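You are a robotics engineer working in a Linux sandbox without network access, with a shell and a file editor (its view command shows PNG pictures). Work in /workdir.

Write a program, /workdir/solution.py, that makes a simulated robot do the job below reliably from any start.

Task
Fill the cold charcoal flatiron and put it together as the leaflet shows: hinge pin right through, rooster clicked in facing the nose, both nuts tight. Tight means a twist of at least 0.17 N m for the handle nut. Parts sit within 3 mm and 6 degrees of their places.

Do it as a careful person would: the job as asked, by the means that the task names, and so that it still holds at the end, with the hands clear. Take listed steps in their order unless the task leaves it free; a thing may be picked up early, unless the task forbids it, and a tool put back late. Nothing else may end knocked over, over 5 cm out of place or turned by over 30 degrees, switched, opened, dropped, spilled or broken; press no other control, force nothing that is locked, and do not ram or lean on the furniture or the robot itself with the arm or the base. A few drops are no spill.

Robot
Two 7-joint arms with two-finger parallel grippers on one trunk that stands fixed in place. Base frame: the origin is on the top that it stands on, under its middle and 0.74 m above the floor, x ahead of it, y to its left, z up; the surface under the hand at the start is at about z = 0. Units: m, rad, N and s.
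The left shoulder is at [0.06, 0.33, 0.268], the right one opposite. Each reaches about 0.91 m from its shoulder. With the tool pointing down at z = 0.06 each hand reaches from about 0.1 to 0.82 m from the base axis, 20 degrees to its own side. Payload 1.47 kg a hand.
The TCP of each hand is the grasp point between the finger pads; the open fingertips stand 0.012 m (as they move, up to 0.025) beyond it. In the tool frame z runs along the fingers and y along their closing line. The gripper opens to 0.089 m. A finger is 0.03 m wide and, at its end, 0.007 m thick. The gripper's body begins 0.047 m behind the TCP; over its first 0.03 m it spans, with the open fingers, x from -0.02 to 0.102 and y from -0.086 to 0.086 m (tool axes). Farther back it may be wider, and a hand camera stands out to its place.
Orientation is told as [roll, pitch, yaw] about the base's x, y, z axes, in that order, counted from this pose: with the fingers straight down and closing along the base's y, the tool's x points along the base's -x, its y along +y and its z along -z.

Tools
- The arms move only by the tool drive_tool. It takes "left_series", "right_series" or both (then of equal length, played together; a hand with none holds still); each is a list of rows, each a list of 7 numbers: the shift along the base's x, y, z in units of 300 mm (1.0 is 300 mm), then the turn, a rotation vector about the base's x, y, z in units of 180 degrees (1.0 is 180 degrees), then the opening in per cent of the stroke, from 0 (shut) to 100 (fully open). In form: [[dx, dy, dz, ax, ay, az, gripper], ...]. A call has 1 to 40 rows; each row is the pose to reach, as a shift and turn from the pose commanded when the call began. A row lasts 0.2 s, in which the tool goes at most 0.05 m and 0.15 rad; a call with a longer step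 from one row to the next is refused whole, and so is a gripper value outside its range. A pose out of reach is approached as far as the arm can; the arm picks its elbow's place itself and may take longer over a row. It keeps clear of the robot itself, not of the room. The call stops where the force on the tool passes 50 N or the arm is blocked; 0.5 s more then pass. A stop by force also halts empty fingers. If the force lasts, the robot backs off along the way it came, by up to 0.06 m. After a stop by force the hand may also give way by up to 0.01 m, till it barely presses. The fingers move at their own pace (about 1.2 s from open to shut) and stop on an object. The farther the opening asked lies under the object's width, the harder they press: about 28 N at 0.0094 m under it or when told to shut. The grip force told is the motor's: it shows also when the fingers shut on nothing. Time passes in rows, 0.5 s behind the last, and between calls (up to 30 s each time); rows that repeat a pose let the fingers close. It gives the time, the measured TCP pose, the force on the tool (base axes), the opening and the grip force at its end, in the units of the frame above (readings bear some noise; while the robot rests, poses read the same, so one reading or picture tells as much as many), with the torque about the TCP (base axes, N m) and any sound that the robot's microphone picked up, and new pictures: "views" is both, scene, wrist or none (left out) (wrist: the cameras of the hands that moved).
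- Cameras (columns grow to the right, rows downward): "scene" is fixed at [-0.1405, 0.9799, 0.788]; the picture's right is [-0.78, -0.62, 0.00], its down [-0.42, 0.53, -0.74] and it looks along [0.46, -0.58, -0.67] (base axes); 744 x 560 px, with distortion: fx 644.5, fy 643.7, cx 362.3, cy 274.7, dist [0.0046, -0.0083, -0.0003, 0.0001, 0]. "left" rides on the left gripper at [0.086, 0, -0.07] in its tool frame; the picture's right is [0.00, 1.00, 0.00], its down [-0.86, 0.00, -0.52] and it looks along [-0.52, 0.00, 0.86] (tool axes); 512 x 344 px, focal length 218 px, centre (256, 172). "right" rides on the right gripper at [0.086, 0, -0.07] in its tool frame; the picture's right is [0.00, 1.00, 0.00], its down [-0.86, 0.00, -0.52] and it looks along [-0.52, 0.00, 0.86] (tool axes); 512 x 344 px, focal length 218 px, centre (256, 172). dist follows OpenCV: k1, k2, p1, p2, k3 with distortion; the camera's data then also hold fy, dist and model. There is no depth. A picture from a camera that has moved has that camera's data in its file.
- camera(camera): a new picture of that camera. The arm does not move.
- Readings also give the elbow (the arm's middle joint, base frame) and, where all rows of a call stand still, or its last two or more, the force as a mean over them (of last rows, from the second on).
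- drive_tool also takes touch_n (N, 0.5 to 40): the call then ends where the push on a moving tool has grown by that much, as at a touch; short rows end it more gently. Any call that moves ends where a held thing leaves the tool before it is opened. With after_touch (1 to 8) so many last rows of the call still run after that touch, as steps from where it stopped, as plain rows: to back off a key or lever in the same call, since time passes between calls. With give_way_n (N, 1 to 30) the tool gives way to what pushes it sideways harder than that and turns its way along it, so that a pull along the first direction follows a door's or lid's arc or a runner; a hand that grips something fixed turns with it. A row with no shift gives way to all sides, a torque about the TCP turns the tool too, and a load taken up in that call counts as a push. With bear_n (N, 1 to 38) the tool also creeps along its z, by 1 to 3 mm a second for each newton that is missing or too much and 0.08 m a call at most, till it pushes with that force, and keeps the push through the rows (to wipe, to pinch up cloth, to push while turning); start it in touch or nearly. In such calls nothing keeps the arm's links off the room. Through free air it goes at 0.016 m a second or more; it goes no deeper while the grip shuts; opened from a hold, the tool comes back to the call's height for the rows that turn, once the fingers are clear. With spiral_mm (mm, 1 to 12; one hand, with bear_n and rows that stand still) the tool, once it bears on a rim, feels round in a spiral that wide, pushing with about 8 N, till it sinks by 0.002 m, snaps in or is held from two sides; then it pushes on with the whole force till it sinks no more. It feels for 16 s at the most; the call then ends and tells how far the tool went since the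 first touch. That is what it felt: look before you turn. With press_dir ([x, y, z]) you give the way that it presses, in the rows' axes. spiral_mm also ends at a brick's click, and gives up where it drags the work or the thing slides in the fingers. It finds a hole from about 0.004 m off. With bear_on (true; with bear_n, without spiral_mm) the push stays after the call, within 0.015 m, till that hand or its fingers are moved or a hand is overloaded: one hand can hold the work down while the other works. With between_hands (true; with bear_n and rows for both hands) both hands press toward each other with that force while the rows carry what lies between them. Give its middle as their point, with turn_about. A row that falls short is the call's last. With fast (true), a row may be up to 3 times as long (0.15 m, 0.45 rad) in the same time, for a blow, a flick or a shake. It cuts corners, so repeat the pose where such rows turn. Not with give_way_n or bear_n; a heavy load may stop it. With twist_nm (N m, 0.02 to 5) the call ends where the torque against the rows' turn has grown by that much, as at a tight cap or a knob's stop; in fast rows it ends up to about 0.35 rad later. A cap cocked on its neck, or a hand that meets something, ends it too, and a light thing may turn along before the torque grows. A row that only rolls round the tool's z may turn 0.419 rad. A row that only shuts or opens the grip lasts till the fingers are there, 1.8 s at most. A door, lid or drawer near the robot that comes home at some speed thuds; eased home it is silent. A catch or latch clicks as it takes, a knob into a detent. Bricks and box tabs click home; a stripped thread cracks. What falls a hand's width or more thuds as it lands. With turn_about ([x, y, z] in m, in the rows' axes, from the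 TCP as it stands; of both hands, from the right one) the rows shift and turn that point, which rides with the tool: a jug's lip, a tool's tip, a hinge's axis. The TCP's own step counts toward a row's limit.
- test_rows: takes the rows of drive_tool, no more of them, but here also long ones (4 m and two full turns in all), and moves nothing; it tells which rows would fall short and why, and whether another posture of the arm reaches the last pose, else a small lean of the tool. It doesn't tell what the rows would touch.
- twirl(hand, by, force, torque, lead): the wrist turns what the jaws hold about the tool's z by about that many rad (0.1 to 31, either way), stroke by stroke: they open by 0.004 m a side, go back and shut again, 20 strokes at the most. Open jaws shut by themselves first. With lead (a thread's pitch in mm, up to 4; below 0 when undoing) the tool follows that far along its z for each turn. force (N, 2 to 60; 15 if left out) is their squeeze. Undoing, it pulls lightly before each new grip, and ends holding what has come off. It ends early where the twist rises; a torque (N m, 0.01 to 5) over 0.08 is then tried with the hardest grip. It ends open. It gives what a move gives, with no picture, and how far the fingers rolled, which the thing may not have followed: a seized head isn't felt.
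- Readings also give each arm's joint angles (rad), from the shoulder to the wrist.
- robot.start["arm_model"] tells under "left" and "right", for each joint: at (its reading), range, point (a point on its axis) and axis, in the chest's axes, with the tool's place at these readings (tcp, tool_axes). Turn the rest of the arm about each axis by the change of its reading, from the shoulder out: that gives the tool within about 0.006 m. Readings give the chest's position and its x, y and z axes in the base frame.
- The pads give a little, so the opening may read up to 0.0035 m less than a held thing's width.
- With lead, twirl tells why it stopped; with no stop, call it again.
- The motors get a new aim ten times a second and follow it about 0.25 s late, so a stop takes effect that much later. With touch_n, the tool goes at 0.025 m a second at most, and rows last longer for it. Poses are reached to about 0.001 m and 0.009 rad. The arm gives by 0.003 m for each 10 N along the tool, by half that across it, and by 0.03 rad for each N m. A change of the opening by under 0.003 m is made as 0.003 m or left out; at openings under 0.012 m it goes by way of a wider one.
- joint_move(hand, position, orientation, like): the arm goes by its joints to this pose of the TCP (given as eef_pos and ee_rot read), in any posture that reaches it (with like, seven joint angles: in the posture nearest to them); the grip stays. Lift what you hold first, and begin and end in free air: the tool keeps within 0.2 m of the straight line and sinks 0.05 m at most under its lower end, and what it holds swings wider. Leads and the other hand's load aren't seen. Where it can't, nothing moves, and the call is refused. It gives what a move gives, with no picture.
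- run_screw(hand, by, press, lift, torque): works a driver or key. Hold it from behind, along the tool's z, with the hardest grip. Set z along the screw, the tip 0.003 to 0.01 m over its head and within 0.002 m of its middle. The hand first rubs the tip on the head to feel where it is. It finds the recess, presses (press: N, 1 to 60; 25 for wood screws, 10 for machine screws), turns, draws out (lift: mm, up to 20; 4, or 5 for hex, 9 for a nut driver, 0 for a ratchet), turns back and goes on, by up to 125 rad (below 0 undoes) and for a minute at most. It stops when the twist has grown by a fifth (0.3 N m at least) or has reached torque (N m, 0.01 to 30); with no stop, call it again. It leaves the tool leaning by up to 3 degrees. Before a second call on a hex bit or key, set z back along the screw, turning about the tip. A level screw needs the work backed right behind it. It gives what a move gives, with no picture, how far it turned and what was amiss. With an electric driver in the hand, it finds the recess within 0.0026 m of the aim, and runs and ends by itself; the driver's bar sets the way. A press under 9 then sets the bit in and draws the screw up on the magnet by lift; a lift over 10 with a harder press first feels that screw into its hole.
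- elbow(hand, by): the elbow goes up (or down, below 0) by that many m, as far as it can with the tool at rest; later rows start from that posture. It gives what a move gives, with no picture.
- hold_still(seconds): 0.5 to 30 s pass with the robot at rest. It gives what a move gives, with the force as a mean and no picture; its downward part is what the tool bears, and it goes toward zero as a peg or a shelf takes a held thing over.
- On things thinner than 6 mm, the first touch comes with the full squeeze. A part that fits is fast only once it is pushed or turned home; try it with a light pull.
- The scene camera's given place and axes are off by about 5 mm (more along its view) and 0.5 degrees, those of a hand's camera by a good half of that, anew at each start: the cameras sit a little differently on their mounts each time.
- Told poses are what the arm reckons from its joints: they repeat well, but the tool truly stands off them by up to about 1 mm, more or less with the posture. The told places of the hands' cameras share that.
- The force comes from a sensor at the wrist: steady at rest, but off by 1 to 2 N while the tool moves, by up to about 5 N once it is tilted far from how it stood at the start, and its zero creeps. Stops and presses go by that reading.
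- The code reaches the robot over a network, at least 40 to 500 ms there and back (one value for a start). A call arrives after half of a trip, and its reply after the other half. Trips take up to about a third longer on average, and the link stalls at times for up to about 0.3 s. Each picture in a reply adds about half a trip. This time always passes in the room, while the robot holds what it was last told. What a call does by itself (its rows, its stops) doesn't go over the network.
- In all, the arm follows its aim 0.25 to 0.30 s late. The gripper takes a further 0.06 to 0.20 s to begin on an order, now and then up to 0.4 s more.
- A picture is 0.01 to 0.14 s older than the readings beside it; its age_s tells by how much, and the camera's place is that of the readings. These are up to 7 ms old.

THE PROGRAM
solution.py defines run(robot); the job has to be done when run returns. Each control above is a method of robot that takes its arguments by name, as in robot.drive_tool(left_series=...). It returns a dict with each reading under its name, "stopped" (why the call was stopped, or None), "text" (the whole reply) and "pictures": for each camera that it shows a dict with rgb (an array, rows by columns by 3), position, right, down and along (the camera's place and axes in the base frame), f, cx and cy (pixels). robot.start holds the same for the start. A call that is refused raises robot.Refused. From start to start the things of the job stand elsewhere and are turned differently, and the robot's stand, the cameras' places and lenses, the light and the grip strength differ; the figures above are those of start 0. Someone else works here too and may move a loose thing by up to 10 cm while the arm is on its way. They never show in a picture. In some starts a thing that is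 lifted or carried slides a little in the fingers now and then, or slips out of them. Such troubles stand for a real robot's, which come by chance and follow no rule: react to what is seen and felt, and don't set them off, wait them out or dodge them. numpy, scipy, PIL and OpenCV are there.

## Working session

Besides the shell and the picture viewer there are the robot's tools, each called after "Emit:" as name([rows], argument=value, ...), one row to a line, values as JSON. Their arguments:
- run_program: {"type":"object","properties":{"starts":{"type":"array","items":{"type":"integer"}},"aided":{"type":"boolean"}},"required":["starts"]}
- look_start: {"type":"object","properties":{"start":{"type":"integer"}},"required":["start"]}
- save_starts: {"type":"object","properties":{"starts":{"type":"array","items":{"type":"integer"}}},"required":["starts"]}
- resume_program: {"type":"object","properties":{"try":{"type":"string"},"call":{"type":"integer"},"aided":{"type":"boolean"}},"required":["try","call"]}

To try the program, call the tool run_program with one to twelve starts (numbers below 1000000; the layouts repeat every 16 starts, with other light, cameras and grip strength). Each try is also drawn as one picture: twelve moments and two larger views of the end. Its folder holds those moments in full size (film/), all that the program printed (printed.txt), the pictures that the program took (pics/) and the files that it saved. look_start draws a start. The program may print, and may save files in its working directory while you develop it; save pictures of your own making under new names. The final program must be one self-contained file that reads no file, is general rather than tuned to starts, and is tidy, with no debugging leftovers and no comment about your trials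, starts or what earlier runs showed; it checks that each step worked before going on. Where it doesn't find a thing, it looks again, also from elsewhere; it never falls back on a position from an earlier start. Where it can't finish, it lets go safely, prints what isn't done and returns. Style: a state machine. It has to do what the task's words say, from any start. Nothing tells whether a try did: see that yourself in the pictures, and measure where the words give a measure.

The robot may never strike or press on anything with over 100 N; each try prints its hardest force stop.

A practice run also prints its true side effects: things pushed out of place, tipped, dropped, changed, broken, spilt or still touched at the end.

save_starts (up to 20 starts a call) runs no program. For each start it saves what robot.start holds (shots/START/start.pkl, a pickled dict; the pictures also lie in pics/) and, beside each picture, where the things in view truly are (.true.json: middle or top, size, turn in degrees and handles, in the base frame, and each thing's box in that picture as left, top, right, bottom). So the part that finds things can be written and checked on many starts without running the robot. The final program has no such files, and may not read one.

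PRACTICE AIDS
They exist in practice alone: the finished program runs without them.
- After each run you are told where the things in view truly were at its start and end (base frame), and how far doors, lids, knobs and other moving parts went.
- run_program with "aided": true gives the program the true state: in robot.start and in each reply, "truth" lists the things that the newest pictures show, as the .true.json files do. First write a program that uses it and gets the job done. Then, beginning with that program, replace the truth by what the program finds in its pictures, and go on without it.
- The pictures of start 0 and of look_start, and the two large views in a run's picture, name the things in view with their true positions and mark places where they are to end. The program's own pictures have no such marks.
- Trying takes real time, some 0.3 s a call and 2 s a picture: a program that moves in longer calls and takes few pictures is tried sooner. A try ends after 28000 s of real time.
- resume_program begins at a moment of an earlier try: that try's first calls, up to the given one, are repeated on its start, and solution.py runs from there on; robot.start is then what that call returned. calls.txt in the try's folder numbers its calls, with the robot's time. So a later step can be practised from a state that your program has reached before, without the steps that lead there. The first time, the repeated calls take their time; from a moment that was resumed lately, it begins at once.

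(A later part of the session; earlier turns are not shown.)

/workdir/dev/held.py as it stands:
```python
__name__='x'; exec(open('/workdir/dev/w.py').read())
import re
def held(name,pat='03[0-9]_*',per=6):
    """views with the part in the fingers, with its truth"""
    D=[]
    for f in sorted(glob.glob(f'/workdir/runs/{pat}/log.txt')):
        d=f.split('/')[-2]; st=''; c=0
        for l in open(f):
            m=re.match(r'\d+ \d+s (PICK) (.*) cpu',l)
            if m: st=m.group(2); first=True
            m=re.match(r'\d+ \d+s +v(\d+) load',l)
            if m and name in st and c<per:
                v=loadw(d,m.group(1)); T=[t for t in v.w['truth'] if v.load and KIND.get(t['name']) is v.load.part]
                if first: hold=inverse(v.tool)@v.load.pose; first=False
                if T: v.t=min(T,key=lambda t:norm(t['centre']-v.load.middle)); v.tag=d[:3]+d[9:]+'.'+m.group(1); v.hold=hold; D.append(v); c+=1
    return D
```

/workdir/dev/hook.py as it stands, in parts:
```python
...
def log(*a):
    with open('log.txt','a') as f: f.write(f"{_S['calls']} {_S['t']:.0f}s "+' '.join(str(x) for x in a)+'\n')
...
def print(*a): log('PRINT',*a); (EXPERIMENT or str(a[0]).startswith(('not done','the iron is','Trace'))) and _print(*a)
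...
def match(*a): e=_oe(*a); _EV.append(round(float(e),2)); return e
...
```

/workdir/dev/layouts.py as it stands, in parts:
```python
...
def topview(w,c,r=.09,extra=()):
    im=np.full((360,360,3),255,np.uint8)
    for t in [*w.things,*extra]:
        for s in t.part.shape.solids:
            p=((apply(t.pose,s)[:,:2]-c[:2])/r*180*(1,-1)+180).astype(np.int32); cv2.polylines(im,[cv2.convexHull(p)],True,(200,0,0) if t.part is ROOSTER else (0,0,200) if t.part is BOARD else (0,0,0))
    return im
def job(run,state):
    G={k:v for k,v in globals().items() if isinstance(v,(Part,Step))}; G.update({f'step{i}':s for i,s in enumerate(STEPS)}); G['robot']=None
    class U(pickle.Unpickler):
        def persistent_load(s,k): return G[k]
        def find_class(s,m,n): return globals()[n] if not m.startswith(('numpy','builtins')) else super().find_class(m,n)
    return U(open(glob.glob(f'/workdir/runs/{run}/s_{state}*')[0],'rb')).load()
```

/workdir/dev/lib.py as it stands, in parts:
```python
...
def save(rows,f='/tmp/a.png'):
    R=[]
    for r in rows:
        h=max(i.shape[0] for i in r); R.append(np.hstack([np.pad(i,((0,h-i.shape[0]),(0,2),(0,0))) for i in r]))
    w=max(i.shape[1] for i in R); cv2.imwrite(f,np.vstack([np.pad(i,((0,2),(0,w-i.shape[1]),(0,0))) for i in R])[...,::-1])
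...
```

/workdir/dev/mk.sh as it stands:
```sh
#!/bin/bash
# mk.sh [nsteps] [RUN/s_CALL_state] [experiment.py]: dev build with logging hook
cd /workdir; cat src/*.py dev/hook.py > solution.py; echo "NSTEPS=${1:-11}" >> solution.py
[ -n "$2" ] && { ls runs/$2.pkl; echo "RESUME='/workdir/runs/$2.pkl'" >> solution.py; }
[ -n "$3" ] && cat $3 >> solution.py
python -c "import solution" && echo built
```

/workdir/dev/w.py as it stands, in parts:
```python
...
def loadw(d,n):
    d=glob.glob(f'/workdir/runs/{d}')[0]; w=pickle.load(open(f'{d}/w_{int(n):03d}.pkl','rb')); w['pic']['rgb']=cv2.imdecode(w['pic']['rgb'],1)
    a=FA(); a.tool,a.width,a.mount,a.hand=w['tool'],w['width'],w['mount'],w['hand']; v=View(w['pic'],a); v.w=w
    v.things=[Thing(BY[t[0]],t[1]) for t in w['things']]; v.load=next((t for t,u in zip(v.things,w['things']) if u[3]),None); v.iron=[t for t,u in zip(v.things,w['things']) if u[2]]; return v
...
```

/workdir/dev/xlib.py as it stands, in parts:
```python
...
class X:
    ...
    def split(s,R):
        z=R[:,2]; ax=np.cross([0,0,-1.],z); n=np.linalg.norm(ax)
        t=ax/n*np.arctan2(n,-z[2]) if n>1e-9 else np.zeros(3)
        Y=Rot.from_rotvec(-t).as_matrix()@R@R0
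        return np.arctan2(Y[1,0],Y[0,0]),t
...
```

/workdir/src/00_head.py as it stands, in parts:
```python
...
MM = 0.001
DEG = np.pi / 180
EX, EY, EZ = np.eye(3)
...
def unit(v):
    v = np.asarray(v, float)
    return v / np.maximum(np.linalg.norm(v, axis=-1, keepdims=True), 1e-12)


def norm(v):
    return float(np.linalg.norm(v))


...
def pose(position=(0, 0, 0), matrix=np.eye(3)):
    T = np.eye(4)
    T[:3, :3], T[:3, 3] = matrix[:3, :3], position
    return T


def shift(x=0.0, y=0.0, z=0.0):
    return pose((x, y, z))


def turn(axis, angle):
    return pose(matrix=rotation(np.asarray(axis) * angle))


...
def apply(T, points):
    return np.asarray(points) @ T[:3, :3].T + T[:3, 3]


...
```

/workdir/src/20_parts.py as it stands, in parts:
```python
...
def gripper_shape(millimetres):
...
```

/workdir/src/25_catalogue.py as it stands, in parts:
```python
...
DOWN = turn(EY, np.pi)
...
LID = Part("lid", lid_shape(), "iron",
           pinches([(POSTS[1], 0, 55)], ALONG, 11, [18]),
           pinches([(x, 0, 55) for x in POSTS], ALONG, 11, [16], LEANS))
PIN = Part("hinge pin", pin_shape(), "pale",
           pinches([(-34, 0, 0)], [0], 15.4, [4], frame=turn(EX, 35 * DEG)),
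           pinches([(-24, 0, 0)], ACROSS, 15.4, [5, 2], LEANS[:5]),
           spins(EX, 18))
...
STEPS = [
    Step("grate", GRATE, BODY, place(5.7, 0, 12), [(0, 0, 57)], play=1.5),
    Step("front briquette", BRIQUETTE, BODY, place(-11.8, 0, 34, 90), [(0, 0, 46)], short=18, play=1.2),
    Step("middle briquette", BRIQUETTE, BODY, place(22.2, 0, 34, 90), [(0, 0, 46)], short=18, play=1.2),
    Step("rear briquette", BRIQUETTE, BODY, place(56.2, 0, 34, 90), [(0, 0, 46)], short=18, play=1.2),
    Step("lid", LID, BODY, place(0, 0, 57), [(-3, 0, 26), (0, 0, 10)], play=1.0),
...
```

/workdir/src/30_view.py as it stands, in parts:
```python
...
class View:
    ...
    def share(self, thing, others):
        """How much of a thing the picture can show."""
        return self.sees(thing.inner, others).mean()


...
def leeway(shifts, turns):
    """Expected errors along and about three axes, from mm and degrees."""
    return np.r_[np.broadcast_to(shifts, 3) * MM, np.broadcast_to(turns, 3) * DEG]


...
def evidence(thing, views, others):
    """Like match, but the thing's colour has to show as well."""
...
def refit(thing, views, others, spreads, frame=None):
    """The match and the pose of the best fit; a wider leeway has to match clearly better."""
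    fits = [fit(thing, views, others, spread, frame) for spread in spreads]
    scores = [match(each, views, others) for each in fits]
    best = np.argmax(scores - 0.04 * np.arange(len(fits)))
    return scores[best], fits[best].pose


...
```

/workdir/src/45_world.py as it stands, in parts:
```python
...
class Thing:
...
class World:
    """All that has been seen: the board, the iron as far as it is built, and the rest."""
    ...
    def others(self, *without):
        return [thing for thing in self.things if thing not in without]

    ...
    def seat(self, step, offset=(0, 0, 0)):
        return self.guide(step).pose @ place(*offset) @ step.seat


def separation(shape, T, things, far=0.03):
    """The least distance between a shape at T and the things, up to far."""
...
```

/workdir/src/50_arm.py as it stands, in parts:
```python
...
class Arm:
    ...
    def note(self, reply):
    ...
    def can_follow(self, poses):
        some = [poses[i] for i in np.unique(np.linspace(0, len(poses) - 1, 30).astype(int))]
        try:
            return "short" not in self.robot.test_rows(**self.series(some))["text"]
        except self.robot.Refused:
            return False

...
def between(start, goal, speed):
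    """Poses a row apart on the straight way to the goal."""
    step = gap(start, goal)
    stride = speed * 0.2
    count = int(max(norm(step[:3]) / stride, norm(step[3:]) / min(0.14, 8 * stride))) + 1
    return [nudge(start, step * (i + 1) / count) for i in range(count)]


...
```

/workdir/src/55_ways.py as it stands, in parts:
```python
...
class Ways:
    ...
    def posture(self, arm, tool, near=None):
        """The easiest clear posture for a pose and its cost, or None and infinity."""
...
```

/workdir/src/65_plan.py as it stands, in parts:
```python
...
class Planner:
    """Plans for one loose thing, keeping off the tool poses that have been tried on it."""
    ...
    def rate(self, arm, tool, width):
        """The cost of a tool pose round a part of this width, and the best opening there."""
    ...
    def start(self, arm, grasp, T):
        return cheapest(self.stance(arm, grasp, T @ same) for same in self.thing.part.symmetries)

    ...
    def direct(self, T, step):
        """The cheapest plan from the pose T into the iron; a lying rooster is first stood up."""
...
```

```bash
cd /workdir && dev/L 032_start25 130 200 | grep -v "in_place\|guide\|no clear way" | cut -c1-150 | head -24; cat > /tmp/e.py <<'E'
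exec(open('/workdir/dev/layouts.py').read())
j=job('032_start22','467_rec'); w,y,th=j.world,j.ways,j.thing; print(th.middle,th.pose[2,:3])
A=topview(w,th.middle)
j=job('032_start25','*_drag'); w,y,th=j.world,j.ways,j.thing; print(th.middle)
save([[A,topview(w,th.middle,.15),cv2.imread('/workdir/runs/032_start25/film/00_0s.png')[100:460,150:650,::-1]]])
E
python /tmp/e.py
```

```text
136 v33 FITTED grate [0.67, 0.68, 0.67] [-0.6 0.5 0.2][ 0.1 -0.1 -0.1] TRUE d=[ 1.2 0 0.2] yaw -90/-90 tilt 0/0
136 FIND front briquette 
146 v35 inspect briquette True 0.59 [182.3 329.8 11.6] TRUE d=[ 1.3 -0.2 -0.4] yaw 92/-178 tilt 0/60
146 plan left None DRAG 0.8+1.2 open 22,10 lean 32 [153.3 337.5 11.6]
146 DRAG front briquette 
147 shut to 0.0
154 touch F [0.1, 0.2, 1.0] z 0.0471 w 0.0
156 drive_tool left hand OOR: row 14 (row 14: the arm would meet the robot's body; short by 0.004 m and 0.0 rad) F [1.4, -1.7, 4.4] z 0.0471 w 0.0 [-0
157 drive_tool left hand OOR: row 1 (row 1: the arm would meet the robot's body; short by 0.006 m and 0.0 rad) F [1.3, -1.7, 4.5] z 0.0471 w 0.0 [-0.3
157 FIND front briquette 
158 drive_tool left hand OOR: row 1 (row 1: the arm would meet the robot's body; short by 0.025 m and 0.0 rad) F [1.5, -1.9, 4.5] z 0.0471 w 0.0 [-0.3
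159 drive_tool left hand OOR: row 1 (row 1: the arm would meet the robot's body; short by 0.025 m and 0.0 rad) F [1.4, -1.9, 4.8] z 0.0471 w 0.0 [-0.3
160 drive_tool left hand OOR: row 1 (row 1: the arm would meet the robot's body; short by 0.025 m and 0.0 rad) F [1.3, -1.6, 4.5] z 0.0471 w 0.0 [-0.3
161 drive_tool left hand OOR: row 1 (row 1: the arm would meet the robot's body; short by 0.026 m and 0.0 rad) F [1.3, -1.6, 4.5] z 0.0471 w 0.0 [-0.3
162 drive_tool left hand OOR: row 1 (row 1: the arm would meet the robot's body; short by 0.027 m and 0.0 rad) F [1.3, -1.6, 4.5] z 0.0471 w 0.0 [-0.3
163 rows short hand would fall short: row 1, 2, 3 (row 1: the arm would meet the robot's body; short by 0.013 m and 0.0 rad; another posture of the ar
164 rows short hand would fall short: row 1, 2, 3 (row 1: the arm would meet the robot's body; short by 0.017 m and 0.0 rad; another posture of the ar
165 rows short hand would fall short: row 1, 2, 3 (row 1: the arm would meet the robot's body; short by 0.017 m and 0.0 rad; another posture of the ar
166 rows short 6, 7, 8, 9, 10, 11, 12, 13, 14, 15 (row 1: the arm would meet the robot's body; short by 0.022 m and 0.0 rad; another posture of the ar
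167 rows short l short: row 1, 2, 3, 4, 5, 6, 7, 8 (row 1: the arm would meet the robot's body; short by 0.022 m and 0.0 rad; another posture of the a
168 drive_tool left hand OOR: row 1 (row 1: the arm would meet the robot's body; short by 0.025 m and 0.0 rad) F [1.4, -1.5, 4.7] z 0.0471 w 0.0 [-0.3
169 drive_tool left hand OOR: row 1 (row 1: the arm would meet the robot's body; short by 0.025 m and 0.0 rad) F [1.3, -1.7, 4.5] z 0.0471 w 0.0 [-0.3
170 drive_tool left hand OOR: row 1 (row 1: the arm would meet the robot's body; short by 0.025 m and 0.0 rad) F [1.3, -1.8, 4.4] z 0.0471 w 0.0 [-0.3
171 drive_tool left hand OOR: row 1 (row 1: the arm would meet the robot's body; short by 0.026 m and 0.0 rad) F [1.1, -1.6, 4.8] z 0.0471 w 0.0 [-0.3
[0.16 0.29 0.02] [-0.06  0.99 -0.12]
[0.18 0.33 0.01]
```

View /tmp/a.png

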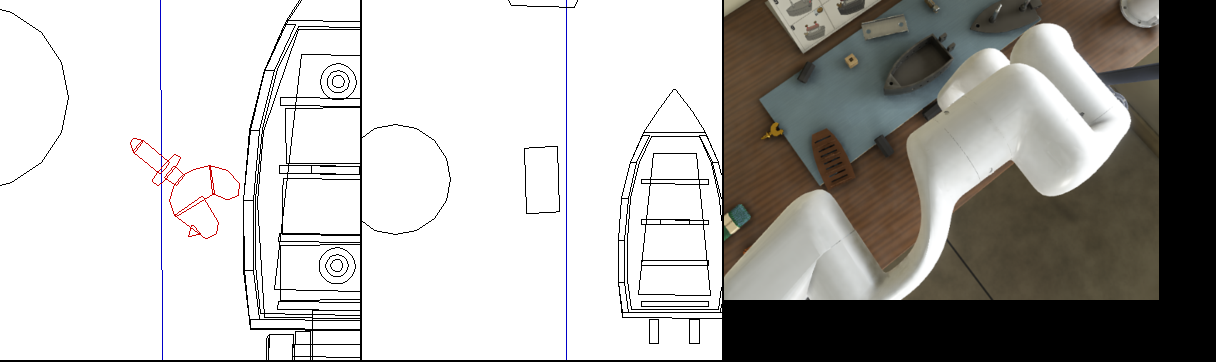

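```bash
cd /workdir && grep "^156 " runs/032_start25/log.txt | sed 's/.*w 0.0//'; grep -h "plan " runs/030_start25/log.txt | cut -c1-110 | head -8; cat > /tmp/e.py <<'E'
exec(open('/workdir/dev/layouts.py').read())
j=job('032_start22','467_rec'); w,y,th=j.world,j.ways,j.thing
for lid in (1,0):
    if not lid: w.things=[t for t in w.things if t.part not in (LID,PIN)]
    p=Planner(w,y,th); T=th.pose
    print('direct',p.direct(T,j.steps[0]).start.cost,'spare',np.sort([p.start(a,g,T).cost for a,g in product(y.arms,th.part.spare_holds)])[:3])
    shape=th.part.shape; top=apply(T,shape.centre)+4*MM*EZ; C=[]
    for side, lean, spin in product(range(16), [0, 18, 32, 44,56], range(8)):
        tool = turn(EZ,side*np.pi/8) @ turn(EY, lean*DEG) @ turn(EZ,spin*np.pi/4) @ DOWN
        corners = apply(tool, gripper_shape(0).corners)
        tip = corners[corners[:, 2] < corners[:, 2].min() + MM].mean(0)
        for a in y.arms: C.append((round(float(p.rate(a,pose(top-tip)@tool,0)[0]),1),a.hand,side,lean,spin))
    print(sorted(C)[:6]); print('free',separation(shape,shift(z=.002)@T,w.others(th)))
j=job('032_start25','146_drag'); w,y,th=j.world,j.ways,j.thing;p=Planner(w,y,th); T=th.pose
print('direct',p.direct(T,j.steps[0]).start.cost,'spare',np.sort([p.start(a,g,T).cost for a,g in product(y.arms,th.part.spare_holds)])[:5])
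E
python /tmp/e.py; cat dev/t_plan.py
```

```text
 [-0.389, -0.443, -0.08, 3.068, 0.168, 1.052, 1.784]
100 158s   plan left grate  0.1+0.4 open 26,26 lean 4 cpu 0 
160 249s   plan left front briquette  0.2+4.2 open 76,57 lean 0 cpu 0 
230 341s   plan left middle briquette  1.8+1.6 open 76,60 lean 59 cpu 0 
278 417s   plan left None  3.9+0.3 open 76,76 lean 15 cpu 3 [263.1 619.9  21.2]
306 463s   plan left rear briquette  0.5+2.6 open 76,60 lean 0 cpu 0 
378 556s   plan left lid  0.1+0.0 open 33,33 lean 0 cpu 0 
433 628s   plan left hinge pin  0.2+1.7 open 37,37 lean 5 cpu 0 
480 704s   plan left rooster in its block  1.0+1.2 open 58,58 lean 21 cpu 0 
direct inf spare [inf inf inf]
[(1.8, 'left', 11, 44, 5), (5.9, 'left', 11, 44, 3), (6.5, 'left', 11, 56, 7), (7.1, 'left', 11, 56, 0), (inf, 'left', 0, 0, 0), (inf, 'left', 0, 0, 1)]
free 0.0021718806
direct inf spare [inf inf inf]
[(1.1, 'left', 12, 32, 6), (1.2, 'left', 12, 44, 2), (1.6, 'left', 11, 44, 5), (2.0, 'left', 12, 56, 2), (2.6, 'left', 14, 18, 5), (2.8, 'left', 0, 18, 4)]
free 0.0021718806
direct inf spare [3.79 3.79  inf  inf  inf]
exec(open('/workdir/dev/layouts.py').read()); __name__='__main__'
def one(k):
    w,y=layout(k); out=[f'{k}:']; t0=time.time()
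    for st in STEPS:
        if not w.loose(st.part): out.append(st.name[:5]+' ?'); th=Thing(st.part,w.seat(st)); w.things.append(th); w.iron.append(th); continue
        th=w.loose(st.part)[0]; s=st.part.name.split()[-1][:4]
        for i in range(5):
            try: p=Planner(w,y,th).plan(st)
            except Trouble as e: s+=f' FAIL{th.middle.round(3)}'; break
            lean=np.degrees(np.arccos(min(1,-(p.start.pose@p.start.grasp.tool)[2,2])))
            s+=f" {p.start.arm.hand[0].upper()}{p.start.cost:.0f}{'>' if p.step else 'D' if p.dragged else '~'}{p.end.cost:.0f}"+(f'@{lean:.0f}' if not p.step else ''); s+=str(((p.end.pose-th.pose)[:2,3]*1000).round())*p.dragged; th.pose=w.seat(p.step) if p.step else p.end.pose
            if p.step and p.step.name==st.name: break
        th.pose=w.seat(st); w.iron.append(th); out.append(s+',')
    return ' '.join(out)+f' {time.time()-t0:.0f}s'
import multiprocessing as mp
for o in mp.Pool(2).imap(one,[int(i) for i in sys.argv[1:]] or range(16)): print(o,flush=True)
```

```bash
cd /workdir && cat > /tmp/f.py <<'E'
exec(open('/workdir/dev/held.py').read())
import collections
R=collections.defaultdict(list)
SP=[leeway((1, 1, 0.2), (0.2, 0.2, 1.5)),leeway((5, 5, 0.3), (0.3, 0.3, 6)), leeway(5, 8)]
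for f in sorted(glob.glob('/workdir/runs/03[02]_*/log.txt')):
    d=f.split('/')[-2]
    for l in open(f):
        m=re.match(r'\d+ \d+s +v(\d+) FITTED (.*?) \[',l)
        if not m: continue
        n=int(m.group(1)); i=[s.name for s in STEPS].index(m.group(2)); V=[loadw(d,n-1),loadw(d,n)]; w=World(); w.things=V[1].things
        for k in (0,1):
            st=STEPS[i+k]; th=Thing(st.part,w.seat(st)); O=[t for t in w.things if not(t.part is st.part and norm(t.middle-th.middle)<.01)]
            if min(v.share(th,O) for v in V)<.3 and k: continue
            e,T=refit(th,V,O,SP); R[st.part.name,k].append((e,evidence(Thing(st.part,T),V,O),norm(Thing(st.part,T).middle-th.middle)*1000))
for (n,k),o in R.items(): o=np.array(o); print(n,'absent ' if k else 'present',len(o),'match',np.percentile(o[:,0],[0,50,100]),'ev',np.percentile(o[:,1],[0,20,50,100]),'off',np.percentile(o[:,2],[0,50,100]).round(1))
E
python /tmp/f.py
```

```text
grate present 15 match [0.61 0.69 0.74] ev [0.41 0.49 0.51 0.72] off [0.2 0.6 1.3]
briquette absent  62 match [0.26 0.42 0.54] ev [0.   0.   0.   0.06] off [ 0.3 10.5 20.4]
briquette present 67 match [0.49 0.62 0.8 ] ev [0.43 0.58 0.62 0.8 ] off [0.1 1.4 8.3]
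lid absent  20 match [0.17 0.29 0.37] ev [0.17 0.25 0.28 0.37] off [ 0.8  6.8 12.1]
lid present 12 match [0.57 0.6  0.66] ev [0.57 0.57 0.6  0.66] off [0.4 0.6 0.8]
hinge pin absent  6 match [0.21 0.26 0.32] ev [0.06 0.07 0.09 0.12] off [1.1 4.  6.3]
hinge pin present 9 match [0.36 0.47 0.55] ev [0.36 0.44 0.47 0.55] off [0.3 0.9 1.2]
rooster present 6 match [0.48 0.54 0.55] ev [0.48 0.5  0.54 0.55] off [0.8 1.  1.7]
heat shield absent  6 match [0.18 0.19 0.21] ev [0.18 0.18 0.19 0.21] off [10.6 14.  14.7]
heat shield present 3 match [0.73 0.77 0.78] ev [0.73 0.75 0.77 0.78] off [0.2 0.6 0.9]
handle absent  3 match [0.25 0.32 0.36] ev [0.03 0.03 0.04 0.04] off [ 0.9  0.9 10.3]
handle present 5 match [0.67 0.7  0.77] ev [0.67 0.69 0.7  0.77] off [0.5 1.1 1.4]
nut absent  5 match [0.18 0.25 0.31] ev [0.01 0.01 0.02 0.02] off [ 2.9 10.  11.9]
```

```bash
cd /workdir && cat > /tmp/x.py <<'E'
def EXPERIMENT(j):
    a=j.ways.arms[0]; r=j.robot
    def probe():
        rad=unit((a.tool[:3,3]-a.kinematics.shoulder)*(1,1,0))
        print(a.posture.round(2).tolist(),{n:a.can_follow(between(a.aim,pose(v*.03)@a.aim,.03)) for n,v in dict(up=EZ,out=rad,upout=EZ+rad,back=-a.tool[:3,2],upo=EZ+.3*rad).items()})
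    probe()
    try:
        x=r.elbow(hand='left',by=-.06); a.note(x); print(x['text'].split('chest axes')[1][60:]); probe()
    except r.Refused as e: print(e)
E
dev/mk.sh 11 032_start25/s_157_find /tmp/x.py
```

```text
runs/032_start25/s_157_find.pkl
built
```

Emit:
resume_program(try="032_start25", call=157, aided=true)

```text
start 25: the program ran to its end; ended at 269 s after 11 calls; force stops 0; side effects: coal stick2 is still touched; picture: runs/033_start25/film.png
truly, at the start (base frame, m): fire grate middle [0.242, 0.612, 0.024], turned 168.0 degrees; charcoal briquette middle [0.463, 0.534, 0.021], turned 27.0 degrees; charcoal briquette middle [0.181, 0.33, 0.012], turned -178.0 degrees; charcoal briquette middle [0.183, 0.487, 0.017], turned -91.0 degrees; flatiron lid middle [0.27, 0.005, 0.061], turned -106.0 degrees; hinge pin middle [0.422, 0.145, 0.026], turned -90.0 degrees; heat shield middle [0.443, 0.289, 0.015], turned -114.0 degrees; wooden handle middle [0.424, -0.087, 0.016], turned 0.0 degrees; rooster latch middle [0.386, 0.697, 0.01], turned -7.0 degrees; handle nut middle [0.556, 0.024, 0.007], turned 71.0 degrees; handle nut middle [0.421, -0.024, 0.016], turned -166.0 degrees; coiled strap middle [0.061, 0.881, 0.009], turned 90.0 degrees; folded orange pouch middle [0.16, 0.865, 0.009], turned -96.0 degrees; flatiron body middle [0.292, 0.299, 0.05], turned -90.0 degrees; charcoal flatiron work board middle [0.342, 0.3, 0.017], turned -90.0 degrees; charcoal flatiron leaflet middle [0.615, 0.3, 0.133], turned -90.0 degrees
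truly, at the end (base frame, m): fire grate middle [0.292, 0.294, 0.039], turned -90.0 degrees; charcoal briquette middle [0.463, 0.534, 0.021], turned 27.0 degrees; charcoal briquette middle [0.159, 0.335, 0.012], turned -178.0 degrees; charcoal briquette middle [0.183, 0.487, 0.017], turned -91.0 degrees; flatiron lid middle [0.27, 0.005, 0.061], turned -106.0 degrees; hinge pin middle [0.422, 0.145, 0.026], turned -90.0 degrees; heat shield middle [0.443, 0.289, 0.015], turned -114.0 degrees; wooden handle middle [0.424, -0.087, 0.016], turned 0.0 degrees; rooster latch middle [0.386, 0.697, 0.01], turned -7.0 degrees; handle nut middle [0.556, 0.024, 0.007], turned 71.0 degrees; handle nut middle [0.421, -0.024, 0.016], turned -166.0 degrees; flatiron body middle [0.292, 0.299, 0.05], turned -90.0 degrees; charcoal flatiron work board middle [0.342, 0.3, 0.017], turned -90.0 degrees; charcoal flatiron leaflet middle [0.615, 0.3, 0.133], turned -90.0 degrees
truly, parts that move: pink mailer right inner wall turns from 90 (shut) to 0 (open) degrees: 0 at the start, 0 to 0 on the way, 0 at the end
[-0.39, -0.44, -0.08, 3.07, 0.17, 1.05, 1.78] {'up': False, 'out': True, 'upout': True, 'back': True, 'upo': False}

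[-1.03, -0.53, 0.71, 3.04, 0.54, 1.17, 1.49] {'up': False, 'out': True, 'upout': True, 'back': False, 'upo': False}
```

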